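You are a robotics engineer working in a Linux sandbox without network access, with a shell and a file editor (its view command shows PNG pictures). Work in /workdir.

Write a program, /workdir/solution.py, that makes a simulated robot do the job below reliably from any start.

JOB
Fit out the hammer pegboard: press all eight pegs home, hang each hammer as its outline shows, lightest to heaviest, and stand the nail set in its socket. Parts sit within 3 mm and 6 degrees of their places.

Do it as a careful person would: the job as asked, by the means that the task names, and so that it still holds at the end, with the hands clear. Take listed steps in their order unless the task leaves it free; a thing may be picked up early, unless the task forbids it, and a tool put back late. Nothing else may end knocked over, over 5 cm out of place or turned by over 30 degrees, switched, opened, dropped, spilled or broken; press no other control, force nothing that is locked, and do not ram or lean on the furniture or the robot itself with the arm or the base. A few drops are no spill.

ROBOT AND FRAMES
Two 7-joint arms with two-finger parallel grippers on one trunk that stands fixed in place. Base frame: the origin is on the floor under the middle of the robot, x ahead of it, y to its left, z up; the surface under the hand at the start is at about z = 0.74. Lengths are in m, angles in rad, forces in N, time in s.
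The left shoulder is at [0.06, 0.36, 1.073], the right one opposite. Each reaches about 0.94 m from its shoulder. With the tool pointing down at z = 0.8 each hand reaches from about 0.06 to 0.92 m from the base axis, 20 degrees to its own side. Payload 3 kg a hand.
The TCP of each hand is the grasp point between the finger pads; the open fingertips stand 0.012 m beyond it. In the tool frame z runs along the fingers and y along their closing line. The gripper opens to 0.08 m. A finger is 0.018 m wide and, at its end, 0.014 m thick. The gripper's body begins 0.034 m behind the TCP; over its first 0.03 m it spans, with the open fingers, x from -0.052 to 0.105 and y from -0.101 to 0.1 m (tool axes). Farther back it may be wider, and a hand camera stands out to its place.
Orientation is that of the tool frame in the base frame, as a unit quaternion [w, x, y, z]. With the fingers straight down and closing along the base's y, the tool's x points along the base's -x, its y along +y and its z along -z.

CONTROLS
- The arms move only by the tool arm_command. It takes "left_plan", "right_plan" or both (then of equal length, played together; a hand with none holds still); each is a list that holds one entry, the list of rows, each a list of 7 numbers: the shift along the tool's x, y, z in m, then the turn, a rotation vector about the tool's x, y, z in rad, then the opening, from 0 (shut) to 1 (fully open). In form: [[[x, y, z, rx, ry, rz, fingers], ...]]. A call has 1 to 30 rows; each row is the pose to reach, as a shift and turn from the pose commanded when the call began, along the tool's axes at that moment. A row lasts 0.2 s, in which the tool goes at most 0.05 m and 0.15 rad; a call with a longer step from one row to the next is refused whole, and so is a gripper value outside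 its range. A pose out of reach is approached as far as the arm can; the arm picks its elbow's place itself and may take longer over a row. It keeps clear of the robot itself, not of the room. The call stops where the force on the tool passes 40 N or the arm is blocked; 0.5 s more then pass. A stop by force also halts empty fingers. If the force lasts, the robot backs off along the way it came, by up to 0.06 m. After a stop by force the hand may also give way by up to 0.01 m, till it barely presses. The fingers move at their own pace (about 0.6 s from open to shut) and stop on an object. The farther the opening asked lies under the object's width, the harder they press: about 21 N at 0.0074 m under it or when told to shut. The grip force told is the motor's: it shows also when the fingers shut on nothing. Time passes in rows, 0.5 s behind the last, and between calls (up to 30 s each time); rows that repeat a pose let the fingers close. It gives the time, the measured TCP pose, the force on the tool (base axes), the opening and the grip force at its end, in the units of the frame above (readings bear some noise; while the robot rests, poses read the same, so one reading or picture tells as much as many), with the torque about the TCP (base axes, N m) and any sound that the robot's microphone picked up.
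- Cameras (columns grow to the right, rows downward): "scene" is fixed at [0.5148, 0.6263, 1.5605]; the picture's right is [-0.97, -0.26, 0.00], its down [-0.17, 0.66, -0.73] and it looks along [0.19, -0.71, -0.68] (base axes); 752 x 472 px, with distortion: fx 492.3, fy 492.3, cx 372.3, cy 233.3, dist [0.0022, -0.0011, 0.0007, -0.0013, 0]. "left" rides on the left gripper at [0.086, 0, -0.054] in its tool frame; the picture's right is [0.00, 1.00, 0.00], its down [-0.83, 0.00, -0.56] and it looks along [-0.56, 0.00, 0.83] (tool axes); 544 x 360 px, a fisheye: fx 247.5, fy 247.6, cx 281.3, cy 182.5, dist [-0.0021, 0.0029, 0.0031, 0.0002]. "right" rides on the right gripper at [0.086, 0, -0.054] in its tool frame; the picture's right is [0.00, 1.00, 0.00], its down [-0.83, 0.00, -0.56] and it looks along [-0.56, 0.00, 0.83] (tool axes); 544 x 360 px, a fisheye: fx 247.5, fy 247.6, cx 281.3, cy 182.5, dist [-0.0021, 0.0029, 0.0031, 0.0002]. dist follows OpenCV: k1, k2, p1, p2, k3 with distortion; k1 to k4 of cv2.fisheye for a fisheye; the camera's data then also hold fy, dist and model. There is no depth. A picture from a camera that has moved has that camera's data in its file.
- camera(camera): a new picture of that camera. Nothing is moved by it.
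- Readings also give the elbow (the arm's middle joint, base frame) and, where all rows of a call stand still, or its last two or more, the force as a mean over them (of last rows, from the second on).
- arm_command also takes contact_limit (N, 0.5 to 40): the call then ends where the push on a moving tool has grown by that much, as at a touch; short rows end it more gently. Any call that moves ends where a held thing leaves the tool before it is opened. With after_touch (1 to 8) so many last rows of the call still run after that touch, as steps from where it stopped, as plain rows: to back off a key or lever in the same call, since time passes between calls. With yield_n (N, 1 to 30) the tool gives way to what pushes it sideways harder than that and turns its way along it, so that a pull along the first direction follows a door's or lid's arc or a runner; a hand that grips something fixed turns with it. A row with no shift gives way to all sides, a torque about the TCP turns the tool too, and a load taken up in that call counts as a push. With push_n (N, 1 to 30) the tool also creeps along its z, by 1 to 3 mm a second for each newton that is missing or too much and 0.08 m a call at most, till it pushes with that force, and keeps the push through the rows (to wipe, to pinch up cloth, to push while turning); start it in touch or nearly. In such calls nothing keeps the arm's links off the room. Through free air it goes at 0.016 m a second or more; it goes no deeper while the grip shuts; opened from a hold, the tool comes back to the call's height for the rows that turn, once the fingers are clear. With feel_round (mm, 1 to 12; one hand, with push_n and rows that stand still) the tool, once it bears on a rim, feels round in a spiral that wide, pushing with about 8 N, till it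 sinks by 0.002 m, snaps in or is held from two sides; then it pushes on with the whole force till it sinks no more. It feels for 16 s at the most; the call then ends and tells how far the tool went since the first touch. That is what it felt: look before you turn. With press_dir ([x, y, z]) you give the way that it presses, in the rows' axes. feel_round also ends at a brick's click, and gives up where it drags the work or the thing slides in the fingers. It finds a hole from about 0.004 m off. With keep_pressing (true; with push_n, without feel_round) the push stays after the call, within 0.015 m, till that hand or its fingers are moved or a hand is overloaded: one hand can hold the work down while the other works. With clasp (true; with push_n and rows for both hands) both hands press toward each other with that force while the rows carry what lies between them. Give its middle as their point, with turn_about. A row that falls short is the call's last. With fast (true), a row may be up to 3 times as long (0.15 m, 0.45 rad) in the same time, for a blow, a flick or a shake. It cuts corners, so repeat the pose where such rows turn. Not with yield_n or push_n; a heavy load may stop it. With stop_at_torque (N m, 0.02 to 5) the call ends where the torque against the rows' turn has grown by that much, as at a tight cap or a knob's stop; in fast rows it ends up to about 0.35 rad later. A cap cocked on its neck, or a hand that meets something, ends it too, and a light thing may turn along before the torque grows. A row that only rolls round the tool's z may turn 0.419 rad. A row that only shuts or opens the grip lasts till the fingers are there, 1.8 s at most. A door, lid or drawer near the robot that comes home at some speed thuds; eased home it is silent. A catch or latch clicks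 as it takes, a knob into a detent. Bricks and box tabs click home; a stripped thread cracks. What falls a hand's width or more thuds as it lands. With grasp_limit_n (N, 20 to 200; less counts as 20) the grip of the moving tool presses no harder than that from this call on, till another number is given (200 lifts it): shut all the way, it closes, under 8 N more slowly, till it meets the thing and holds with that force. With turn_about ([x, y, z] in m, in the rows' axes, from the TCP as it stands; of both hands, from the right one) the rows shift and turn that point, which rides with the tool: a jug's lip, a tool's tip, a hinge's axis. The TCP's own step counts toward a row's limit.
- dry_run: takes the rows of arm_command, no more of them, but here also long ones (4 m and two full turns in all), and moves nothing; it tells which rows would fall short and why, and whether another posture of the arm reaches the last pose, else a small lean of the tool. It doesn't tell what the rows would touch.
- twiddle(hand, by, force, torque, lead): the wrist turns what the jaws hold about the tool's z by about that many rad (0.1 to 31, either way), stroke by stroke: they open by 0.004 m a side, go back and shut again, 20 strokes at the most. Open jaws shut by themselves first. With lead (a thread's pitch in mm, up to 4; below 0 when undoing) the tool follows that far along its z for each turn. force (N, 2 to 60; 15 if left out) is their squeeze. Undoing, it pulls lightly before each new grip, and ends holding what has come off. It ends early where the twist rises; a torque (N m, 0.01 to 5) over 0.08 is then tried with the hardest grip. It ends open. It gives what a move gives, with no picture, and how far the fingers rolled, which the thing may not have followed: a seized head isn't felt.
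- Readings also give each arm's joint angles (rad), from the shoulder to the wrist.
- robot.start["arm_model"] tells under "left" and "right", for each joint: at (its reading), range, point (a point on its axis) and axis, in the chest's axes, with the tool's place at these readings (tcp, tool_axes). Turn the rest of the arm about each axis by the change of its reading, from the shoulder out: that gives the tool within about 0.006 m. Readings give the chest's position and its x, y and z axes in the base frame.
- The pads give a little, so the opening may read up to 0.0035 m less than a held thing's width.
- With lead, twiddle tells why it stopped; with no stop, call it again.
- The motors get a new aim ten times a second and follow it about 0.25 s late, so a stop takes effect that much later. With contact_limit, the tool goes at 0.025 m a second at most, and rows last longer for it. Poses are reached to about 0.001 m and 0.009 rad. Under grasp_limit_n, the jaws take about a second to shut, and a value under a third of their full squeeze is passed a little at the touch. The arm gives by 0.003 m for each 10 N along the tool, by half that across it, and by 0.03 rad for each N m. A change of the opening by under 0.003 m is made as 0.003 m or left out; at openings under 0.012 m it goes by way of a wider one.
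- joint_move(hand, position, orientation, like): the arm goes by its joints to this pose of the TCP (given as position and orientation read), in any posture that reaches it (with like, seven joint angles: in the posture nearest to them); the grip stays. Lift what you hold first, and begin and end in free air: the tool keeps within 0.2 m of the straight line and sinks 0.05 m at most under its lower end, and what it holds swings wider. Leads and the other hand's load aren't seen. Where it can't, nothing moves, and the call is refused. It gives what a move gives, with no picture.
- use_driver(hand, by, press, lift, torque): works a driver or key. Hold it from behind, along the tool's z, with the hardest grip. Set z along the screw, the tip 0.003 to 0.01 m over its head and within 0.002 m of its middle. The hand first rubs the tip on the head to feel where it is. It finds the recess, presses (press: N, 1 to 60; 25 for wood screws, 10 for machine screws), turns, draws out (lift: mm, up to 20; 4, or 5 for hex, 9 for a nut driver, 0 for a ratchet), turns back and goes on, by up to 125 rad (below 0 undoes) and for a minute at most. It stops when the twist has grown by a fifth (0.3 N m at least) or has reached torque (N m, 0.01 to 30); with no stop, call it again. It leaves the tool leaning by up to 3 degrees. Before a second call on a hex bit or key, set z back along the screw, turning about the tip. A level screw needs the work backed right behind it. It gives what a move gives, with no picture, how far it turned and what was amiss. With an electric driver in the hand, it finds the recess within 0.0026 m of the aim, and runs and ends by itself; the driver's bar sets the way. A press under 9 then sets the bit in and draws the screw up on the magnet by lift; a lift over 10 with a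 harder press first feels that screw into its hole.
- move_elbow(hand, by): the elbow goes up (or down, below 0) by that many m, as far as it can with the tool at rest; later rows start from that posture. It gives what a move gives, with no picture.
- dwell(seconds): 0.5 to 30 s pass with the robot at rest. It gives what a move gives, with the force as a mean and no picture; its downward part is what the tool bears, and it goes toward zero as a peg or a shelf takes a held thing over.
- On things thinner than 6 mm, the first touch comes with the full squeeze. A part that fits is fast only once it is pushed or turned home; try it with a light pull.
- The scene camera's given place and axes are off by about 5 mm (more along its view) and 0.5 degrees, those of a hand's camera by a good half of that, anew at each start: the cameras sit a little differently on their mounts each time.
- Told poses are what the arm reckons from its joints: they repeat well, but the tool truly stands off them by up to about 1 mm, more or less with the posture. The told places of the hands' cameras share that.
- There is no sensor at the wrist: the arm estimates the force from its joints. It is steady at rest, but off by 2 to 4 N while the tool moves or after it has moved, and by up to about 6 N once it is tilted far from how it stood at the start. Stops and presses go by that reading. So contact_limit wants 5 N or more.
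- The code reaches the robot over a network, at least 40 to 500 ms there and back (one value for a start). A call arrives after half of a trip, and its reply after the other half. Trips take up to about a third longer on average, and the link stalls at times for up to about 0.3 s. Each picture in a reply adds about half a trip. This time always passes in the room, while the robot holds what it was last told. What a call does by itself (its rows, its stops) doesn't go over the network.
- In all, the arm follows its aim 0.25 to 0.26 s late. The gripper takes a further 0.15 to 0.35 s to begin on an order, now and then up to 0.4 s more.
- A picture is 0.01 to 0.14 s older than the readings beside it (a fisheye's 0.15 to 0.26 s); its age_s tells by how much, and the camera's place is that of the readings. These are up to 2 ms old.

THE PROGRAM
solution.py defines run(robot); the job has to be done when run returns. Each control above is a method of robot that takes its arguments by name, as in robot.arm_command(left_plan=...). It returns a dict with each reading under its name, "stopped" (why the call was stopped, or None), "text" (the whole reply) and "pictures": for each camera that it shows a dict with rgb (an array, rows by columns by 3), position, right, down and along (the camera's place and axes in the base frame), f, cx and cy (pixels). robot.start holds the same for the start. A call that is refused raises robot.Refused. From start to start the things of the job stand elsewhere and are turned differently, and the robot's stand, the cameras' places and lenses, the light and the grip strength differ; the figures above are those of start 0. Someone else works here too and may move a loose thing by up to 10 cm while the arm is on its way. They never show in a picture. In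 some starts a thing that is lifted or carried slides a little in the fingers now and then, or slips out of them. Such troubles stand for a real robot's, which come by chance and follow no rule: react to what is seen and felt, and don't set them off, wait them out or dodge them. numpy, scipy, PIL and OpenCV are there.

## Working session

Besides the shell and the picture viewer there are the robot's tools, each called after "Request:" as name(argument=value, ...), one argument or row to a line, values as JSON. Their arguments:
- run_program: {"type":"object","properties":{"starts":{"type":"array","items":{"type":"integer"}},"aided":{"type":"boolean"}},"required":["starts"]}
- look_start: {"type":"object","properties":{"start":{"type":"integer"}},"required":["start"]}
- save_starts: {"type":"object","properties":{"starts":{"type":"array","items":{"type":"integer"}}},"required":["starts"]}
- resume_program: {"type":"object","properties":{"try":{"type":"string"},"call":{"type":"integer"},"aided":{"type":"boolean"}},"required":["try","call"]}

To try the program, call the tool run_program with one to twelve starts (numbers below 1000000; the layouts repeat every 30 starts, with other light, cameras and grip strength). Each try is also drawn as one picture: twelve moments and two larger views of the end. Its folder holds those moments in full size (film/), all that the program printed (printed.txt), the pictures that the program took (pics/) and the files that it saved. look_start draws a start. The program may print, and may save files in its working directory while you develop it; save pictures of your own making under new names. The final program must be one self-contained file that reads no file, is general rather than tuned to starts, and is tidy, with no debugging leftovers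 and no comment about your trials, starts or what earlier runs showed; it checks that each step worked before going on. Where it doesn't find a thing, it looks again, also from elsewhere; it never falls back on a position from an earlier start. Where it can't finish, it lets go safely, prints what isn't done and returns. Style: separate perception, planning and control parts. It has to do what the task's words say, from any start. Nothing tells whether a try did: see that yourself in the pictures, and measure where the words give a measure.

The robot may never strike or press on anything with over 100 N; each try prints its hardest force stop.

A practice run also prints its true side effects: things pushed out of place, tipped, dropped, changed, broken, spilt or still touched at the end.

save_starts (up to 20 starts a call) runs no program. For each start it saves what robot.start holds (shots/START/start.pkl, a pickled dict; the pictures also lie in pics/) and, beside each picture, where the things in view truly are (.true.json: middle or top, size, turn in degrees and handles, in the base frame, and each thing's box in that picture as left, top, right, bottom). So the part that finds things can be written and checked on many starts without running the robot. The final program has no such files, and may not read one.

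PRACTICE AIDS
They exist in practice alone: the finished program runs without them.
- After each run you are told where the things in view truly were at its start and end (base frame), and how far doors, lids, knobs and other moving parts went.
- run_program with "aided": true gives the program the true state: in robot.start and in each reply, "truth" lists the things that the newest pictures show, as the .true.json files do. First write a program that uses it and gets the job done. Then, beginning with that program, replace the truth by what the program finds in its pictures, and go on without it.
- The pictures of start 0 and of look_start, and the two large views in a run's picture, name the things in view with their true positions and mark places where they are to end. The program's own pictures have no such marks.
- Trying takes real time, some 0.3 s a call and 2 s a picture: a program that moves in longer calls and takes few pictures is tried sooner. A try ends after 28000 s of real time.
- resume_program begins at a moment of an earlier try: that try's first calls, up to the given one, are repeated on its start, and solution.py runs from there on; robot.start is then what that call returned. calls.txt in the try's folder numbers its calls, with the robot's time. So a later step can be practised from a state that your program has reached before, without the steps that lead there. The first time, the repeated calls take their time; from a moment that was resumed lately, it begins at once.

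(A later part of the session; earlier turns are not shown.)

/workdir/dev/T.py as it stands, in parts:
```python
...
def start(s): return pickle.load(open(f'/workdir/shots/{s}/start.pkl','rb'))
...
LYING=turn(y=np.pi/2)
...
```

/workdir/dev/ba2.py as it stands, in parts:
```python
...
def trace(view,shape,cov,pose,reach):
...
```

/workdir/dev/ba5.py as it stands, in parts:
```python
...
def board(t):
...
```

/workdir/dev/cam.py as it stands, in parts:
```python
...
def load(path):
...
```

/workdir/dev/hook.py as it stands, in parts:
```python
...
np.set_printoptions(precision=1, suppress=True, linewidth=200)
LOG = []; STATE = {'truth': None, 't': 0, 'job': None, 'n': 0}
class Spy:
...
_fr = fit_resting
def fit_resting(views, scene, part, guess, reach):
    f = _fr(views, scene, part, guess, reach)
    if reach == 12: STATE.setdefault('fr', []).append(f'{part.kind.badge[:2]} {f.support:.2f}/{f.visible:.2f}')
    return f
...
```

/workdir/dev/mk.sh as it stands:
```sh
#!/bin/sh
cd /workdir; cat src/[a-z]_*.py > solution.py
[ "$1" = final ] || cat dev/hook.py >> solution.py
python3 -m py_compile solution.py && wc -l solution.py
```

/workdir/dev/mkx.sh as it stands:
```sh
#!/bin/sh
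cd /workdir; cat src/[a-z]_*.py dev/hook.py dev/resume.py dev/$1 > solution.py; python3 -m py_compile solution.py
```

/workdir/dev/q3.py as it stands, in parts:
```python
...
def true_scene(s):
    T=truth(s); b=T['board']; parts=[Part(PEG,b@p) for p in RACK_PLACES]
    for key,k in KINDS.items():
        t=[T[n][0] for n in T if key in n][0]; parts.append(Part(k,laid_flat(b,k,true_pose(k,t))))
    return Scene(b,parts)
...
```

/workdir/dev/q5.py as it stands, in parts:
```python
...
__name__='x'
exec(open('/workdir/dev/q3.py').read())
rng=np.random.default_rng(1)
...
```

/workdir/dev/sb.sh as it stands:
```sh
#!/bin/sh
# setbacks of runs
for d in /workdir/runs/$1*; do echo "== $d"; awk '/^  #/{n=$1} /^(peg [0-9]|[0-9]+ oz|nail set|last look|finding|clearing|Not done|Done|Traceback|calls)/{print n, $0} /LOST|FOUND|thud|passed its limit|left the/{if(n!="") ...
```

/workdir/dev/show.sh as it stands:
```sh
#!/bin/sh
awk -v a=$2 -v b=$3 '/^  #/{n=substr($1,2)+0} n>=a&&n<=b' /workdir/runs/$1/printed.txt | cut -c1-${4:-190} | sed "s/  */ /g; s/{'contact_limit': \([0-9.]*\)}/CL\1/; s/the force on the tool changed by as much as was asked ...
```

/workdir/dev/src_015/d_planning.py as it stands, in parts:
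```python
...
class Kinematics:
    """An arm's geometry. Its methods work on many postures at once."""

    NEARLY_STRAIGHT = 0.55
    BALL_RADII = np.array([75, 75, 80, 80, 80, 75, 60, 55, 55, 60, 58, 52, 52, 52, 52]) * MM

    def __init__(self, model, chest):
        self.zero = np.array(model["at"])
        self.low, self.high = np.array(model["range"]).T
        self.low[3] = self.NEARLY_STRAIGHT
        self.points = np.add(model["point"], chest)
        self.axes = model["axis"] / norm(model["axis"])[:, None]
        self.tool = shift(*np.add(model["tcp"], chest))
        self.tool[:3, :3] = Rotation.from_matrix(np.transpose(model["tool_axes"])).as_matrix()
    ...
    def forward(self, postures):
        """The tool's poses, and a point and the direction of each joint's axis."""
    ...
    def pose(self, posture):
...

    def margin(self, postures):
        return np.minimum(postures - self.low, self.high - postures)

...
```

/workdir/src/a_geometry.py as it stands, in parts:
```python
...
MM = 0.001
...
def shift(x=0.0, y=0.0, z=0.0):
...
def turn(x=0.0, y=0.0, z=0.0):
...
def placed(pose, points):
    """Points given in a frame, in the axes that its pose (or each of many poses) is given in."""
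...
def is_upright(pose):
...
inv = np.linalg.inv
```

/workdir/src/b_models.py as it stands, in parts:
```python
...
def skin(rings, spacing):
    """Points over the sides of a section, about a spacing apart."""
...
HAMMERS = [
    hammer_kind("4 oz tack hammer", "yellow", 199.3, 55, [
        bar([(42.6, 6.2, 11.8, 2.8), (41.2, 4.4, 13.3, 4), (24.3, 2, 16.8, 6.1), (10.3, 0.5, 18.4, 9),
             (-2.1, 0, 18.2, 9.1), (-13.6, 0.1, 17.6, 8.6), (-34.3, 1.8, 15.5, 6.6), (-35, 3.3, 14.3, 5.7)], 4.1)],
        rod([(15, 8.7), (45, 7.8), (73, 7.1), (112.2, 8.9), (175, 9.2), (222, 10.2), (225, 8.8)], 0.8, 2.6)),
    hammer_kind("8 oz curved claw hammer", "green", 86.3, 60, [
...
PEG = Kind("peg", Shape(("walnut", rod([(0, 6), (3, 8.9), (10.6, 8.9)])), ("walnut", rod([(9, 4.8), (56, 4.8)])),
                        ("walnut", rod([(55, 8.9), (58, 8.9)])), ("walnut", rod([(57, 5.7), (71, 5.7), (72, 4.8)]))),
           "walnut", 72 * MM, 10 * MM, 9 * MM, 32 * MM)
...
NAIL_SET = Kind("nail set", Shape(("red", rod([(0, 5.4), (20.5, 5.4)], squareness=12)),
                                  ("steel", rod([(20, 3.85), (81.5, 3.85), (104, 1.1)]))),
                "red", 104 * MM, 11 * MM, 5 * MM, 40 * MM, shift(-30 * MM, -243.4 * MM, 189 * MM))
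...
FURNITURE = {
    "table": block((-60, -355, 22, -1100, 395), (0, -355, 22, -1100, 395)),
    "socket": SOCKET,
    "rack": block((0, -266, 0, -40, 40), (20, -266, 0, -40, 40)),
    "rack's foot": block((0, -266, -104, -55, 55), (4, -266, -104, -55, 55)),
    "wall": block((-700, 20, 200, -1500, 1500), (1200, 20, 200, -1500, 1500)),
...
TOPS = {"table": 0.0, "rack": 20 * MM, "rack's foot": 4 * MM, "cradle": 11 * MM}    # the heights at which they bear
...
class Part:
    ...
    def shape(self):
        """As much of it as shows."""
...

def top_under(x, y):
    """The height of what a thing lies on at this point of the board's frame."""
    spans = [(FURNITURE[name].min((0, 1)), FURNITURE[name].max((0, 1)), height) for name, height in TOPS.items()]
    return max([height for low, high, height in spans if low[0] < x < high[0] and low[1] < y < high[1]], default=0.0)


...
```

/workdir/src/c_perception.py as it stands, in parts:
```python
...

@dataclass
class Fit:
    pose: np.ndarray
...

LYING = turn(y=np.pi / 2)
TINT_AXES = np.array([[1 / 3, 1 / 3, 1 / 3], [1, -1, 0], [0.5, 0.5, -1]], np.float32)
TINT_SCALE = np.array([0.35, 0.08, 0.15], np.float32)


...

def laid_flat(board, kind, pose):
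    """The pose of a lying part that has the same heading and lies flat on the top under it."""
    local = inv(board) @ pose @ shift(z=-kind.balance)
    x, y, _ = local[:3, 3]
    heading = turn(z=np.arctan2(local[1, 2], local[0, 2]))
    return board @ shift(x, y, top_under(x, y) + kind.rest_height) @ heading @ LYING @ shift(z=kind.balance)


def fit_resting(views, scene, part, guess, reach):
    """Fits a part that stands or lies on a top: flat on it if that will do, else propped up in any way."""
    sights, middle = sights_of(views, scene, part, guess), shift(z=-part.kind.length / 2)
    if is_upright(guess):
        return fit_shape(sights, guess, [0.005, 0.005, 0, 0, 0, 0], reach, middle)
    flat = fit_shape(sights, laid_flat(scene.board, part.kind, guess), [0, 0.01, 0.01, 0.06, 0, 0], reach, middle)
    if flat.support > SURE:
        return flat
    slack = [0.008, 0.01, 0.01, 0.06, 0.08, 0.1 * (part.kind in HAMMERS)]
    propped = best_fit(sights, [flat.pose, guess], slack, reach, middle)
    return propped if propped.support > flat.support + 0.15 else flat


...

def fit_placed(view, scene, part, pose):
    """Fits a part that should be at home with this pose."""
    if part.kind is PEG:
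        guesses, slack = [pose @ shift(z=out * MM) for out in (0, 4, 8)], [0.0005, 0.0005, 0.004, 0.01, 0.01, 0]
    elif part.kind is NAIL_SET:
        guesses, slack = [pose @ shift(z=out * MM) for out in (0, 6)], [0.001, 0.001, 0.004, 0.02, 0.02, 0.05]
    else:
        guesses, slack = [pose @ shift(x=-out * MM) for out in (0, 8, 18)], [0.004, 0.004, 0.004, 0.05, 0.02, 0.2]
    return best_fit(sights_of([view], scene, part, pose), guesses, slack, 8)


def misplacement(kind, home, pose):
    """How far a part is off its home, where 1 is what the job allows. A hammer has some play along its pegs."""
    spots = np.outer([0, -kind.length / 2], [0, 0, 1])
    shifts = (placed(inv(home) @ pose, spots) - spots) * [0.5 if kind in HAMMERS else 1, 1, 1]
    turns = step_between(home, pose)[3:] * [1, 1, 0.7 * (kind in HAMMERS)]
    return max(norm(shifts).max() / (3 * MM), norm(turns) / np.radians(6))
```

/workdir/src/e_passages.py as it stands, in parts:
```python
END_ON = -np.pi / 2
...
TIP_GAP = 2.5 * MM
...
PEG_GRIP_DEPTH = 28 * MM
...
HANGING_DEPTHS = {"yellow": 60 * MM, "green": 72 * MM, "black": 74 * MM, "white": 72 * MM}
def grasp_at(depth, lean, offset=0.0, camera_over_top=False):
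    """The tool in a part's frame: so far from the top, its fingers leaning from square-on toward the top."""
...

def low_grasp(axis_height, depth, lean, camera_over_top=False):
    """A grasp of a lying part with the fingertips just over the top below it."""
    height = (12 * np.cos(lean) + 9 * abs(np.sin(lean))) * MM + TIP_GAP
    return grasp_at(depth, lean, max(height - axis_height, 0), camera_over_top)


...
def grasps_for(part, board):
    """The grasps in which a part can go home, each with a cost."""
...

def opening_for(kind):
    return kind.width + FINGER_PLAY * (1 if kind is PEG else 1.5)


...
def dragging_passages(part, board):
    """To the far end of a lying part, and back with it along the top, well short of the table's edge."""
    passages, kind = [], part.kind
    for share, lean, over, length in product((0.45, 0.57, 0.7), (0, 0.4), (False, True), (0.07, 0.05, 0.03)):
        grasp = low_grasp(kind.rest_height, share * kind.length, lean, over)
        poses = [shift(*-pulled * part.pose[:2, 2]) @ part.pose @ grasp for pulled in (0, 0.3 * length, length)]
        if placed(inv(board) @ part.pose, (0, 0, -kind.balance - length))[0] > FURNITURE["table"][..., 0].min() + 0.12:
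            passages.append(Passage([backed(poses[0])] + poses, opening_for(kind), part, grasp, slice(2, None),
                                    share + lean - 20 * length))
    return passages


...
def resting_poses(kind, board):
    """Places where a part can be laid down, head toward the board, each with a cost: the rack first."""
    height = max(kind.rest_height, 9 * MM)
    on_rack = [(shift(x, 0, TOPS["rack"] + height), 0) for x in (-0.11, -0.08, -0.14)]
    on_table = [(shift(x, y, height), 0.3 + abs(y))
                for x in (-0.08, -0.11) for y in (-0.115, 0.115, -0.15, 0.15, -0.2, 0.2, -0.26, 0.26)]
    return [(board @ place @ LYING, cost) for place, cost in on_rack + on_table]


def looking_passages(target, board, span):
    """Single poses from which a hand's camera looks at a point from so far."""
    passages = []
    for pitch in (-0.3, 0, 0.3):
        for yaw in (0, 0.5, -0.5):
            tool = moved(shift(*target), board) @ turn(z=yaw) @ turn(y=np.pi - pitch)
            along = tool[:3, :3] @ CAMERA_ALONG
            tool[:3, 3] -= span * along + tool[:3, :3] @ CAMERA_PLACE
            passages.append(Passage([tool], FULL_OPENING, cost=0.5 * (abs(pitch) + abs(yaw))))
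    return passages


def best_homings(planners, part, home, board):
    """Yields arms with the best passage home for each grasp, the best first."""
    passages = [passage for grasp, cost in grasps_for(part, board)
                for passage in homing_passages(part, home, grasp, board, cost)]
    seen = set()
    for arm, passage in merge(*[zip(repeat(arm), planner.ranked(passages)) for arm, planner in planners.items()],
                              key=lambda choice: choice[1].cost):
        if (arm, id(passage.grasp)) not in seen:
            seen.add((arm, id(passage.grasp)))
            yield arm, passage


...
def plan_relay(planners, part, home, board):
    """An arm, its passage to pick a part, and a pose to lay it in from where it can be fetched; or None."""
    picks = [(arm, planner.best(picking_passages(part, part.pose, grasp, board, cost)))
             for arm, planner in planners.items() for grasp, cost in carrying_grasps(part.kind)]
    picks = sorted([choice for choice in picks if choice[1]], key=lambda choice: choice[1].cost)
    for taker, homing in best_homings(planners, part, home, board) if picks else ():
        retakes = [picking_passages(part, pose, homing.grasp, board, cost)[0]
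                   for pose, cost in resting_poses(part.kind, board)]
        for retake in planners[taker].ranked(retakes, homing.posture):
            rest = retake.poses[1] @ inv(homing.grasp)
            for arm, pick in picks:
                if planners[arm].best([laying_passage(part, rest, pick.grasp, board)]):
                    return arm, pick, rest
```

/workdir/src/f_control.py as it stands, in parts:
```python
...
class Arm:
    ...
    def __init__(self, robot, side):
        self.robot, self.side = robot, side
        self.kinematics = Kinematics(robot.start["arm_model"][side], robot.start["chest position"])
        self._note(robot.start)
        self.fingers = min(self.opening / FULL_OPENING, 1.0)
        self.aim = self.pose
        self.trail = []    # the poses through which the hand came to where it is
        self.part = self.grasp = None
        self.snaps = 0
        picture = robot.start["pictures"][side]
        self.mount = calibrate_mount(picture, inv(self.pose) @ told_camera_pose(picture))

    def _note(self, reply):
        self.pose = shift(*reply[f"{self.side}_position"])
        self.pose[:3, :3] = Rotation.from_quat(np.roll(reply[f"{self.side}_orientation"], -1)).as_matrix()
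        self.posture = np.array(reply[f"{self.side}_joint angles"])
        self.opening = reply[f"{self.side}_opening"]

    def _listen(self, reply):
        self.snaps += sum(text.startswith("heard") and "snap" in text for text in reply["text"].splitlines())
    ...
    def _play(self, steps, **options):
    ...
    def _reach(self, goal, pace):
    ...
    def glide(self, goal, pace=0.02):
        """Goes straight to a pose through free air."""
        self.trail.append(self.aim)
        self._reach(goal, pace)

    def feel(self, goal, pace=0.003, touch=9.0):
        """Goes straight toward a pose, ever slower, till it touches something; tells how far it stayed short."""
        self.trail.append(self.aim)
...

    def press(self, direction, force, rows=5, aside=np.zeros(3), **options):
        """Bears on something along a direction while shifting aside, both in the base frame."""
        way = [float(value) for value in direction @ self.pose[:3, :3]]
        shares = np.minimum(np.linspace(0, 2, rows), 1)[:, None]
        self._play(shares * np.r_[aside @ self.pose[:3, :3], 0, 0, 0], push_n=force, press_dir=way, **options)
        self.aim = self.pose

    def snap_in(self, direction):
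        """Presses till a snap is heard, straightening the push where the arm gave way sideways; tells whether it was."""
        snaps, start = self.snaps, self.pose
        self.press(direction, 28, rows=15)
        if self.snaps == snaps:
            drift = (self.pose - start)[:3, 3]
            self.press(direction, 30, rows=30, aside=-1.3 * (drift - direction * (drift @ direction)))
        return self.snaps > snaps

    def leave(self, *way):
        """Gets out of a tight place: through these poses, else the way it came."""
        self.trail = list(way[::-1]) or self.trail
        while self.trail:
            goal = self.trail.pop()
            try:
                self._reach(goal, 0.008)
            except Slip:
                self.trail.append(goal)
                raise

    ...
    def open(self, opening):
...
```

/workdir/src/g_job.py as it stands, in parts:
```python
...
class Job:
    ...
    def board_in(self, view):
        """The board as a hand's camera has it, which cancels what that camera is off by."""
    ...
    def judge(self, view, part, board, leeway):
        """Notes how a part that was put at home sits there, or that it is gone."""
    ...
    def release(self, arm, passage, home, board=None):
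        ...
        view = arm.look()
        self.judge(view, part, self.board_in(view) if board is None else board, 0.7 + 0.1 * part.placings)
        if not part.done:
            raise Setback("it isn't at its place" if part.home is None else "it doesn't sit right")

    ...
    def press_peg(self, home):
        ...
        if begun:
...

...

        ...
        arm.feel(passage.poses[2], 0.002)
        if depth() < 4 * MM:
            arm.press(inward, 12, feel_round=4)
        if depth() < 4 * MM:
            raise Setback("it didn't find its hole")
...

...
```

```bash
cd /workdir; dev/show.sh 017_start588 380 450 170 | grep -v "joint" | head -70;  dev/show.sh 017_start212 319 330 170 | grep -v "joint" | head -20
```

```text
 #382 t=713 arm_c l [811. 31.5 955.8] F[0.4, 0.6, -3.8] o43.5 
seen ['wh 0.87/0.75', 're 0.00/0.00']
update white [ 0. -3.3 0.1 -1.2 -0. -0. ] err [0.7 0.4 4. ] truth [711. 197. 753.] yaw -98.0 tilt 89
gap 5.5
 #388 t=720 arm_c l [762.5 191.8 788.1] F[-0.8, -0.6, -0.3] o43.5 
 #389 t=725 arm_c l [778.9 190. 757.9] F[-1.6, -1.1, 0.5] o43.5 CL9.0 
 #390 t=727 arm_c l [778.9 190. 757.9] F[-1.6, -1.3, 0.4] o21.2 
 #391 t=728 arm_c l [778.7 190.4 768.2] F[-0.9, 0.3, -6.9] o21.2 
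 #392 t=729 arm_c l [779.2 190. 777.8] F[-1.2, -0.3, -7.0] o21.2 
 #393 t=731 arm_c l [779.4 190.3 837.8] F[-0.4, -1.0, -8.5] o21.2 
fit_held white s=0.96 v=0.42 moved [ 1.9 0.1 0.1 0. -1.2 1.8] err [-0.1 0.9 0.4] truth [659. 83. 833.] yaw -90.0 tilt 89 (0.1s)
 #397 t=735 arm_c l [726.3 85.6 802.3] F[-0.3, -0.5, -4.1] o21.2 
 #398 t=739 arm_c l [726.7 86. 779.6] F[-0.6, -0.6, -4.2] o21.2 CL9.0 
 #399 t=741 arm_c l [726.6 85.6 780.5] F[-1.0, -0.6, -1.2] o42.3 
 #400 t=744 arm_c l [694.6 87.3 841.6] F[-0.9, -0.9, -0.4] o42.3 
plan_fetch right white cost 0.76 (0.4s)
seen ['wh 0.72/0.91', 're 0.00/0.00']
update white [ 1.8 0.6 -1. -0.4 -3. 3. ] err [-0. 1.3 -0.1] truth [658. 82. 769.] yaw -89.0 tilt 86
gap -2.0
16 oz cross peen hammer: things lie otherwise than they did
plan_fetch None (0.5s)
plan_relay None (1.8s)
best_choice None (0.5s)
seen ['wh 0.82/1.00', 're 0.88/1.00']
update white [ 0.2 0.6 -0.1 -0.2 0.2 -0.8] err [-0.1 1.5 0.1] truth [658. 82. 769.] yaw -89.0 tilt 86
16 oz cross peen hammer: no grasp takes it home
plan_fetch None (0.4s)
plan_relay None (1.7s)
best_choice None (0.4s)
seen ['wh 0.90/1.00', 're 0.95/1.00']
update white [-0.6 -0.2 -0.3 0. -0.4 1. ] err [-0.4 1.3 -0.3] truth [658. 82. 769.] yaw -89.0 tilt 86
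16 oz cross peen hammer: no grasp takes it home
plan_fetch None (0.5s)
plan_relay None (1.8s)
best_choice None (0.6s)
seen ['wh 0.84/1.00', 're 0.85/1.00']
update white [ 0.8 -0.1 -0.2 0.1 0.4 -2.2] err [-0.6 1.4 -0.1] truth [658. 82. 769.] yaw -89.0 tilt 86
16 oz cross peen hammer: no grasp takes it home
plan_fetch None (0.6s)
plan_relay None (2.7s)
best_choice None (0.4s)
seen ['wh 0.89/1.00', 're 0.95/1.00']
update white [-1. -0.6 0.1 0.1 -0.4 2.2] err [-0.5 0.9 -0.2] truth [658. 82. 769.] yaw -89.0 tilt 86
16 oz cross peen hammer: no grasp takes it home
plan_fetch None (0.5s)
plan_relay None (1.9s)
best_choice None (0.5s)
seen ['wh 0.86/1.00', 're 0.85/1.00']
update white [ 0.4 0.6 -0.1 -0. 0.4 -2.2] err [-0.6 1.4 0.3] truth [658. 82. 769.] yaw -89.0 tilt 86
16 oz cross peen hammer: no grasp takes it home
plan_fetch None (0.5s)
plan_relay left cost 1.42 (3.4s)
seen ['wh 0.86/0.52', 're 0.00/0.00']
update white [-0.8 -0.9 0.3 0.3 0.2 1.5] err [-0.3 1.1 1.5] truth [658. 82. 769.] yaw -89.0 tilt 86
gap 2.0
seen ['bl 0.92/0.94', 'wh 0.80/1.00', 're 0.00/0.00']
update black [-12.8 -14.2 -0.5 1.4 -0.8 25.6] err [0.9 0. 0.9] truth [682. 272. 752.] yaw -79.0 tilt 90
12 oz straight claw hammer: no grasp takes it home
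plan_fetch left black cost 0.70 (0.6s)
 #324 t=651 arm_c l [656.1 278.1 891.7] F[-0.6, 0.4, 0.2] o43.5 
seen ['bl 0.90/0.88', 'wh 0.73/0.83', 're 0.00/0.00']
update black [ 0. 0.3 -0.4 0.1 0. -0. ] err [0.4 0.5 0.9] truth [682. 272. 752.] yaw -79.0 tilt 90
gap 5.5
```

```bash
cd /workdir; cat > dev/pp.py <<'E'
exec(open('/workdir/dev/T.py').read())
from scipy.optimize import nnls
A=[];Y=[];tags=[]
for d in sorted(sum([glob.glob(f'/workdir/runs/{r}*/log.pkl') for r in sys.argv[1:]],[])):
    S,L=pickle.load(open(d,'rb')); K={h:Kinematics(S['arm_model'][h],S['chest position']) for h in('left','right')}; o=''
    for i,(n,kw,r) in enumerate(L):
        if 'push_n' in kw:
            h='left' if 'left_plan' in kw else 'right'; p=L[i-1][2]
            dp=(np.array(r[h+'_position'])-p[h+'_position'])*1000; dF=np.array(r[h+'_wrist_force'])-p[h+'_wrist_force']
            o+=(' ' if 'push_n' not in L[i-1][1] else '>')+('R' if 'feel_round' in kw else '')+f"{h[0]}{kw['push_n']}"+('*' if 'snap' in r['text'].split('heard')[-1][:12] else '')+f'({dp[0]:.0f},{dp[1]:.1f},{dp[2]:.1f})'
            if 'push_n' not in L[i-1][1] and 'feel_round' not in kw:
                T,P,X=K[h].forward(np.array(r[h+'_joint angles'])[None]); J=np.cross(X[0],T[0,:3,3]-P[0])
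                A.append((J*(J@dF)[:,None]).T[1:]*1000); Y.append(dp[1:]); tags.append(dF)
    print(d.split('/')[-2],o)
A=np.vstack(A);Y=np.concatenate(Y);c,_=nnls(A,Y);print(c*1000,Y.std(),(Y-A@c).std()); a=A.sum(1); c=a@Y/(a@a); print(c,(Y-a*c).std())
E
python3 dev/pp.py 017
```

```text
017_start130  l28*(11,-0.3,-0.1) l28*(11,-1.1,-0.4) l28*(12,-1.3,-0.7) l28*(12,-2.2,-0.9) Rl12(9,0.4,0.8)>l28*(12,-2.3,0.2) l28*(12,-3.3,0.2) r28*(13,1.6,-1.0) r28*(13,0.9,-0.4)
017_start212  l28*(5,-0.1,-0.4) l28*(5,-0.2,-0.1) l28*(6,-0.4,-0.3) l28*(5,-0.2,0.0) l28*(6,-1.5,-0.1) Rl12(10,-1.1,0.2)>l28(1,-1.3,-0.4)>l30(1,-0.2,0.1) l28(1,-1.8,-1.3)>l30*(2,-0.2,1.5) r28*(5,0.0,-0.4) r28*(6,-0.1,-0.4)
017_start334  r28*(12,1.6,-0.8) r28*(15,1.5,-0.7) r28*(12,1.9,-1.0) r28*(13,2.3,-1.5) r28*(11,2.8,1.3) l28*(8,-1.2,-0.5) Rl12(9,1.3,1.9)>l28*(9,-0.7,-0.6) l28*(11,-1.1,-0.3)
017_start467  l28*(11,-0.7,-0.1) l28*(12,-1.0,-0.6) l28*(11,-1.2,-0.5) l28*(10,-2.1,-1.2) r28*(13,1.8,0.9) r28*(11,1.7,-0.9) r28*(11,0.7,0.0) r28*(11,1.2,0.2)
017_start588  r28*(5,0.6,-0.5) r28*(6,1.3,-0.1) Rr12(9,-2.0,0.2)>r28*(4,0.5,-0.5) r28(1,4.6,-2.4)>r30(-0,-2.3,2.1) r28(1,4.1,-2.3)>r30(0,-2.3,1.8) r28(1,4.0,-2.2)>r30(-0,-2.4,2.0) r28(1,4.1,-2.2)>r30(0,-2.4,1.9) l28*(6,-0.4,-0.1) l28*(6,-0.2,-0.3) l28*(6,-0.4,-0.3) l28*(5,-0.3,-0.6) l28*(5,-0.2,-0.2)
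017_start656  l28*(6,-0.3,-0.4) l28*(6,-0.4,-0.4) l28*(5,-0.9,0.0) l28*(5,-1.3,-0.3) l28*(6,-1.7,0.5) r28*(6,0.7,-0.6) r28*(6,0.5,-0.3) r28*(5,-0.1,-0.4)
[      0.4382       0.553        0.           0.1566       0.           1.6686 2688298.9579] 1.3676362776417204 0.5454840606818566
0.0003427208981185171 0.5805847063661206
```

```bash
cd /workdir; for r in runs/017*; do echo $r; grep -A1 -h "fit_placed \(yellow\|green\|black\|white\)" $r/printed.txt | grep -v "^--" | paste - - | head -5 | sed 's/  */ /g; s/fit_placed //; s/(0\..s)//g' | cut -c1-170; done; dev/show.sh 017_start467 418 431 170 | grep -v joint;  dev/show.sh 017_start656 294 306 170 | grep -v joint
```

```text
runs/017_start130
yellow s=0.97 v=0.77 off [ 0.3 0.2 0. 0.7 -1.1 0.2] err [3. 1.6 0.9] truth [856. 189. 917.] yaw -90.0 tilt 1 	misplacement 0.70 
green s=0.97 v=0.71 off [ 1.2 -0.2 -0.4 0.8 -0.6 0.5] err [1.9 1.6 0.7] truth [855. 72. 904.] yaw -91.0 tilt 1 	misplacement 0.65 
black s=0.97 v=0.62 off [ 0.8 1. 0.4 -0.4 0.3 0.6] err [-0.9 2.2 1.1] truth [854. -72. 900.] yaw -90.0 tilt 1 	misplacement 0.39 
white s=1.00 v=0.60 off [-0.6 -0.8 0.4 0.4 -2.1 1.2] err [1.6 1.4 0.7] truth [ 851. -195. 909.] yaw -89.0 tilt 2 	misplacement 0.65 
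yellow s=0.99 v=0.72 off [ 1.5 1.5 -0.8 0.1 -0.2 0.5] err [ 1.2 -0.3 -1. ] truth [856. 189. 917.] yaw -90.0 tilt 1 	misplacement 0.71 
runs/017_start212
yellow s=0.98 v=0.72 off [ 0.8 -0. 0.4 0.3 -1.3 -0.5] err [ 4.1 0.9 -0.2] truth [856. 188. 917.] yaw -90.0 tilt 1 	misplacement 0.63 
green s=0.99 v=0.70 off [ 1.4 -0.1 0.2 0.4 0.1 1.7] err [ 2.7 0.7 -0.5] truth [853. 71. 905.] yaw -90.0 tilt 0 	misplacement 0.31 
black s=0.94 v=0.70 off [ 0.1 0. -0.8 -0.4 1.6 -0.2] err [-3.4 1.3 0.3] truth [852. -72. 900.] yaw -89.0 tilt 1 	misplacement 0.73 
white s=0.99 v=0.62 off [-0.8 -0.3 0.8 0.5 -2. -2.7] err [ 2.1 -0.1 0.7] truth [ 851. -194. 909.] yaw -90.0 tilt 1 	misplacement 0.66 
yellow s=0.98 v=0.70 off [ 2.8 0.7 -1.8 0. -0.2 0.3] err [ 2.8 -0.1 -1. ] truth [856. 188. 917.] yaw -90.0 tilt 1 	misplacement 0.84 
runs/017_start334
yellow s=0.99 v=0.75 off [ 2.1 -0.4 0.4 -0. -0.9 4.3] err [3.9 0.6 1.3] truth [858. 236. 917.] yaw -90.0 tilt 1 	misplacement 0.65 
green s=0.98 v=0.65 off [ 0.6 -1.2 -0.9 0.7 -0.6 0.6] err [2.1 1.5 0.7] truth [855. 121. 904.] yaw -91.0 tilt 1 	misplacement 0.51 
black s=0.96 v=0.73 off [ 0. 0.6 -0.6 -0.4 -0.8 0.9] err [1.1 1. 0.9] truth [853. -21. 900.] yaw -89.0 tilt 1 	misplacement 0.37 
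white s=0.99 v=0.60 off [-0.7 0.3 0.6 0.2 -2.2 -0.9] err [2.8 0.8 1.7] truth [ 851. -144. 909.] yaw -90.0 tilt 1 	misplacement 0.75 
yellow s=0.93 v=0.71 off [ 1.2 -0.6 0.6 -0.4 0.6 -0. ] err [-0.6 1.8 -0.4] truth [858. 236. 917.] yaw -90.0 tilt 1 	misplacement 0.47 
runs/017_start467
yellow s=1.00 v=0.75 off [ 0.8 0.6 0.2 0.5 -1. 2.2] err [3.4 1. 0.1] truth [906. 189. 917.] yaw -90.0 tilt 0 	misplacement 0.70 
green s=0.98 v=0.74 off [ 0.9 -0.5 -0.3 0.6 -0.7 0.4] err [2. 1.8 0.4] truth [905. 71. 904.] yaw -91.0 tilt 1 	misplacement 0.48 
black s=0.95 v=0.60 off [ 0.6 -0. -0.1 0.2 -0.5 0.7] err [0.2 2.3 2. ] truth [904. -71. 900.] yaw -89.0 tilt 1 	misplacement 0.33 
white s=0.97 v=0.59 off [-0.9 -0.3 0.4 0.6 -2.8 0.7] err [3.7 1.8 2. ] truth [ 902. -194. 909.] yaw -90.0 tilt 1 	misplacement 0.91 
white s=0.93 v=0.76 off [-1.4 -0. 0.7 -0. -2. 1.4] err [1.2 1.2 1.5] truth [ 901. -195. 909.] yaw -90.0 tilt 2 	misplacement 0.53 
runs/017_start588
yellow s=1.00 v=0.74 off [ 0.6 0.4 -0.1 0.5 -0.5 1. ] err [2.4 1.2 0.9] truth [905. 289. 917.] yaw -90.0 tilt 0 	misplacement 0.53 
green s=0.97 v=0.70 off [ 0.1 -0. -0.2 0.4 0.1 0.2] err [1. 1.6 1.2] truth [903. 171. 904.] yaw -90.0 tilt 1 	misplacement 0.26 
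black s=0.98 v=0.80 off [-0.3 0.7 0.2 -0.1 -0.9 -0.3] err [1. 1.2 0.8] truth [904. 29. 900.] yaw -90.0 tilt 1 	misplacement 0.36 
white s=0.99 v=0.57 off [-0.5 -0.7 0.6 0.5 -1.9 -0. ] err [2.2 0.9 0.8] truth [901. -94. 909.] yaw -89.0 tilt 2 	misplacement 0.65 
yellow s=1.00 v=0.69 off [ 1.4 1.2 -1.1 0.1 0.3 1.1] err [-0.3 0.8 -1.4] truth [905. 289. 917.] yaw -90.0 tilt 0 	misplacement 0.60 
runs/017_start656
yellow s=0.99 v=0.72 off [ 1. -0. 0.1 0.3 -1.1 0.2] err [ 3. -0.9 0.4] truth [855. 138. 917.] yaw -89.0 tilt 1 	misplacement 0.55 
green s=0.99 v=0.61 off [ 0.7 -1.1 -0.3 1.8 0.5 -0.7] err [0.8 3.1 1.1] truth [853. 22. 904.] yaw -91.0 tilt 1 	misplacement 0.91 
green s=0.98 v=0.71 off [ 1.4 0.1 -0.2 0.6 -0.6 1. ] err [1.9 2.3 1.1] truth [855. 22. 904.] yaw -90.0 tilt 1 	misplacement 0.67 
black s=0.95 v=0.77 off [ 0.4 0.1 -0. 0.2 -0.7 -0.3] err [0.7 2.4 1.1] truth [ 854. -120. 900.] yaw -90.0 tilt 1 	misplacement 0.38 
white s=0.99 v=0.61 off [-0.6 -0.2 0.7 0.6 -1.6 0.5] err [1.4 1.7 1.4] truth [ 851. -244. 909.] yaw -90.0 tilt 1 	misplacement 0.63 
 #421 t=786 arm_c r [ 815.2 -191.9 965.1] F[-2.3, 1.5, -6.9] o19.8 
fit_held white s=0.94 v=0.45 moved [ 3.2 -0. 0.9 0.2 7.5 1.6] err [2.5 1.2 0.6] truth [ 810. -195. 918.] yaw -88.0 tilt 10 (0.1s)
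fit_board s=0.97 v=0.12 [922.1 -13.8 740.1] yaw -0.05 (0.2s)
gap 3.3
 #424 t=789 arm_c r [ 815.3 -190.9 964.4] F[-1.5, 0.9, -6.8] o19.8 
 #425 t=795 arm_c r [ 895.4 -190.6 964.5] F[-1.1, 1.0, -6.2] o19.8 CL9.0 
 #426 t=796 arm_c r [ 894.9 -190.8 960.3] F[-0.3, 1.4, -7.0] o19.8 CL7 
 #427 t=798 arm_c r [ 895.6 -190.7 957.9] F[-1.2, 2.0, -5.5] o19.8 CL5 
 #428 t=799 arm_c r [ 895.6 -190.7 957.9] F[-0.8, 2.7, -1.2] o42.6 
 #429 t=802 arm_c r [ 810.8 -190.7 957.1] F[-0.3, 1.9, -1.7] o42.6 
fit_placed white s=0.97 v=0.59 off [-0.9 -0.3 0.4 0.6 -2.8 0.7] err [3.7 1.8 2. ] truth [ 902. -194. 909.] yaw -90.0 tilt 1 (0.0s)
misplacement 0.91 (0.0s)
16 oz cross peen hammer: it doesn't sit right
plan_fetch right white cost 0.79 (0.5s)
 #296 t=536 arm_c r [765.3 21.8 975.8] F[3.1, -5.1, -2.2] o19.7 
fit_held green s=0.90 v=0.58 moved [ 0.2 -0.2 0.6 -0.1 0.5 0.6] err [-1.5 1.8 0.3] truth [771. 20. 923.] yaw -90.0 tilt 1 (0.1s)
fit_board s=0.91 v=0.39 [872.8 -64.5 740.4] yaw 0.21 (0.1s)
gap 3.1
 #299 t=538 arm_c r [766.3 22.1 975.2] F[3.9, -4.1, -3.3] o19.7 
 #300 t=544 arm_c r [846.6 21.6 975.2] F[3.8, -4.6, -3.8] o19.7 CL9.0 
 #301 t=546 arm_c r [846.7 21.8 960.5] F[4.4, -5.7, -3.0] o19.7 CL7 
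 #302 t=548 arm_c r [846.5 21.3 958. ] F[4.7, -5.8, -3.1] o19.7 CL5 
 #303 t=549 arm_c r [846.5 21.4 957.9] F[4.2, -5.3, 0.4] o42.8 
 #304 t=552 arm_c r [762. 21.5 957.5] F[2.5, -4.7, -1.5] o42.8 
fit_placed green s=0.99 v=0.61 off [ 0.7 -1.1 -0.3 1.8 0.5 -0.7] err [0.8 3.1 1.1] truth [853. 22. 904.] yaw -91.0 tilt 1 (0.0s)
misplacement 0.91 (0.0s)
8 oz curved claw hammer: it doesn't sit right
plan_fetch right green cost 0.75 (0.5s)
```

```bash
cd /workdir; python3 - <<'E'
def sub(p, old, new):
    s=open(p).read(); assert s.count(old)==1, (p, old, s.count(old)); open(p,'w').write(s.replace(old,new))
def cut(p, a, b, new):
    s=open(p).read(); i=s.index(a); j=s.index(b,i); open(p,'w').write(s[:i]+new+s[j:])
B,C,D,E,F,G=[f'src/{n}.py' for n in 'b_models c_perception d_planning e_passages f_control g_job'.split()]
cut(B,'def top_under(','@dataclass\nclass Scene','''def top_under(points):
    """The heights of what things lie on at these points of the board's frame."""
    heights = np.zeros(np.shape(points)[:-1])
    for name, height in TOPS.items():
        corners = FURNITURE[name][0, :, :2]
        over = (points[..., :2] > corners.min(0)) & (points[..., :2] < corners.max(0))
        heights = np.maximum(heights, height * over.all(-1))
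    return heights


def laid_down(board, kind, pose):
    """The pose of a part that lies at rest with the place and heading of this one; a hammer's handle slopes."""
    bearing = shift(z=-0.015 if kind in HAMMERS else -kind.balance)
    local = inv(board) @ pose @ bearing
    level = shift(*local[:2, 3], top_under(local[:3, 3]) + kind.rest_height) @ turn(z=np.arctan2(*local[1::-1, 2]))
    handle = placed(inv(bearing), kind.skin[kind.skin[:, 2] < -0.05])
    spots = placed(level @ LYING, handle)
    slope = ((spots[:, 2] - top_under(spots)) / -handle[:, 2]).min() if kind in HAMMERS else 0
    return board @ level @ LYING @ turn(y=-max(slope, -0.15)) @ inv(bearing)


''')
sub(C,'LYING = turn(y=np.pi / 2)\n','')
sub(B,'def top_under(','LYING = turn(y=np.pi / 2)\n\n\ndef top_under(')
cut(C,'def laid_flat(','def fit_resting(','')
sub(C,'laid_flat(scene','laid_down(scene')
sub('dev/q3.py','laid_flat','laid_down')

cut(E,'def low_grasp(','def opening_for(','''def low_grasp(part, board, depth, lean, camera_over_top=False):
    """A grasp of a part with the fingertips just over the top that it lies on, or short of the board."""
    spot = placed(inv(board) @ part.pose, (0, 0, -depth))
    room = min(spot[2] - top_under(spot), max(part.kind.rest_height, 11 * MM * (part.kind is NAIL_SET)))
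    tips = (12 * np.cos(lean) + 9 * abs(np.sin(lean))) * MM + TIP_GAP
    return grasp_at(depth, lean, np.clip(tips - room, 0, 0.8 * tips), camera_over_top)


def homing_grasps(part, board):
    """The grasps in which a part can go home, each with a cost."""
    if part.kind in HAMMERS:    # under the pegs, with the palm tipped away from them and the camera over the head
        return [(low_grasp(part, board, HANGING_DEPTHS[part.kind.badge], lean, True), 0) for lean in (0.47, 0.36)]
    if part.kind is NAIL_SET:    # with the fingertips on the cap, which leaves the palm room before the pegs
        return [(low_grasp(part, board, depth * MM, lean), 0.5 * abs(lean) + cost)
                for depth, cost in ((11, 0), (8, 0.3)) for lean in (0, 0.15, -0.15, -0.3)]
    if is_upright(part.pose):
        return [(grasp_at(PEG_GRIP_DEPTH, END_ON + tilt), 2 * abs(tilt)) for tilt in (0, 0.12, -0.12, 0.24, -0.24)]
    return [(low_grasp(part, board, 22 * MM, lean, over), 0)
            for lean, over in ((-0.9, False), (-1.0, False), (-0.4, True), (-0.5, True))]


def carrying_grasps(part, board):
    """The grasps in which a part hangs about level, each with a cost."""
    depth = part.kind.balance if part.kind in HAMMERS else 0.02
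    return [(low_grasp(part, board, depth + extra, lean, over), 40 * extra)
            for extra in (0, 0.01, 0.02) for lean, over in ((0, False), (0.15, True), (0.5, True))]


''')
sub(E,'low_grasp(kind.rest_height, share * kind.length, lean, over)','low_grasp(part, board, share * kind.length, lean, over)')
sub(E,'in grasps_for(part, board)','in homing_grasps(part, board)')
sub(E,'carrying_grasps(part.kind)','carrying_grasps(part, board)')
cut(E,'''    height = max(kind.rest_height, 9 * MM)''','def looking_passages','''    on_rack = [(shift(x), 0) for x in (-0.11, -0.08, -0.14)]
    on_table = [(shift(x, y), 0.3 + abs(y))
                for x in (-0.08, -0.11) for y in (-0.115, 0.115, -0.15, 0.15, -0.2, 0.2, -0.26, 0.26)]
    drop = shift(z=max(9 * MM - kind.rest_height, 0))    # room for the fingertips under a thin part
    return [(drop @ laid_down(board, kind, board @ place @ LYING), cost) for place, cost in on_rack + on_table]


''')

sub(D,'''    def margin(self''','''    def give(self, posture, force):
        """How far the tool is moved by a force on it."""
        tools, points, axes = self.forward(posture[None])
        effect = np.cross(axes[0], tools[0, :3, 3] - points[0])
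        return self.JOINT_GIVE * effect.T @ (effect @ force)

    def margin(self''')
sub(D,'''    NEARLY_STRAIGHT = 0.55
''','''    NEARLY_STRAIGHT = 0.55
    JOINT_GIVE = 3.4e-4    # rad for each N m
''')
cut(F,'    def press(self','    def leave(self','''    def press(self, direction, force, rows=5, aside=np.zeros(3), **options):
        """Bears on something along a direction, with a shift across it; both are given in the base frame."""
        way = [float(value) for value in direction @ self.pose[:3, :3]]
        across = (aside - direction * (aside @ direction)) @ self.pose[:3, :3]
        shares = np.minimum(np.arange(1, rows + 1) / 4, 1)[:, None]
        self._play(shares * np.r_[across, 0, 0, 0], push_n=force, press_dir=way, **options)
        self.aim = self.pose

    def snap_in(self, direction):
        """Presses till a snap is heard, and tells whether it was. It steers so as to leave no load across the push."""
        snaps = self.snaps
        for force, rows in ((28, 15), (30, 30)):
            if self.snaps == snaps:
                load = self.force - self.free_force
                aside = self.kinematics.give(self.posture, direction * force + load)
                self.press(direction, force, rows, aside)
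        return self.snaps > snaps

''')
sub(F,'''        self.opening = reply[f"{self.side}_opening"]
''','''        self.opening = reply[f"{self.side}_opening"]
        self.force = np.array(reply[f"{self.side}_wrist_force"])
''')
sub(F,'''        self.aim = self.pose
        self.trail = []    #''','''        self.aim, self.free_force = self.pose, self.force
        self.trail = []    #''')
sub(F,'''        self._reach(goal, pace)

    def feel''','''        self._reach(goal, pace)
        self.free_force = self.force

    def feel''')
sub(G,'''        if depth() < 4 * MM:
            arm.press(inward, 12, feel_round=4)
''','''        for options in ({}, {"feel_round": 4}):
            if depth() < 4 * MM:
                arm.press(inward, 12, **options)
''')
sub(G,'''        self.judge(view, part, self.board_in(view) if board is None else board, 0.7 + 0.1 * part.placings)
''','''        leeway = 0.8 + 0.1 * part.placings if part.kind in HAMMERS else 1.5
        self.judge(view, part, self.board_in(view) if board is None else board, leeway)
''')
sub(C,'[0.5 if kind in HAMMERS else 1, 1, 1]','[0.4 if kind in HAMMERS else 1, 1, 1]')

# dev hook: trace to a file
sub('dev/hook.py',"LOG = []; STATE","""import builtins, sys
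TRACE = open('trace.txt', 'w')
def print(*a, **k):
    builtins.print(*a, file=TRACE, flush=True)
    if sys._getframe(1).f_code.co_name in ('attempt', 'run', 'finish'): builtins.print(f"#{STATE['n']}", *a)
LOG = []; STATE""")
E
sed -i 's#printed.txt#trace.txt#' dev/sb.sh dev/show.sh dev/ev.py; for d in runs/01[347]*; do cp $d/printed.txt $d/trace.txt; done
python3 - <<'E'
exec(open('/workdir/dev/T.py').read())
b=np.eye(4)
for k in HAMMERS+[PEG,NAIL_SET]:
    print(k.badge,[ (round(placed(p,(0,0,-k.length/2))[2]*1000,1), round(np.degrees(p[2,2]),1)) for p,_ in resting_poses(k,b)[:4]])
S=start(0); K=Kinematics(S['arm_model']['left'],S['chest position'])
import pickle
S,L=pickle.load(open('/workdir/runs/017_start212/log.pkl','rb')); q=np.array(L[161][2]['left_joint angles'])
for f in np.eye(3): print(K.give(q,f*10)*1000)
E
```

```text
yellow [(np.float64(27.8), np.float64(0.8)), (np.float64(28.1), np.float64(0.6)), (np.float64(27.4), np.float64(1.0)), (np.float64(8.7), np.float64(0.3))]
green [(np.float64(29.3), np.float64(1.2)), (np.float64(29.8), np.float64(0.9)), (np.float64(28.6), np.float64(1.6)), (np.float64(11.0), np.float64(0.3))]
black [(np.float64(30.0), np.float64(1.6)), (np.float64(30.8), np.float64(1.2)), (np.float64(28.8), np.float64(2.2)), (np.float64(12.2), np.float64(0.5))]
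white [(np.float64(30.9), np.float64(2.9)), (np.float64(32.0), np.float64(2.3)), (np.float64(29.2), np.float64(3.8)), (np.float64(13.6), np.float64(1.4))]
walnut [(np.float64(29.0), np.float64(0.0)), (np.float64(29.0), np.float64(0.0)), (np.float64(29.0), np.float64(0.0)), (np.float64(9.0), np.float64(0.0))]
red [(np.float64(29.0), np.float64(0.0)), (np.float64(29.0), np.float64(0.0)), (np.float64(29.0), np.float64(0.0)), (np.float64(9.0), np.float64(0.0))]
[1.0773 1.6388 0.5414]
[ 1.6388  2.8434 -0.0875]
[ 0.5414 -0.0875  3.9934]
```

```bash
cd /workdir; dev/mk.sh; cat > dev/fin.py <<'E'
# final true poses from the text of run_program is not saved; summarise traces instead
import sys,glob,re
for d in sorted(glob.glob(f'/workdir/runs/{sys.argv[1]}*')):
    t=open(d+'/trace.txt').read()
    print(d.split('/')[-1], 'mis', re.findall(r'misplacement (\S+)',t)[8:], 'held', min(map(float,re.findall(r'fit_held \w+ s=(\S+)',t))), 'board', min(map(float,re.findall(r'fit_board s=(\S+)',t))))
E
```

```text
1773 solution.py
```

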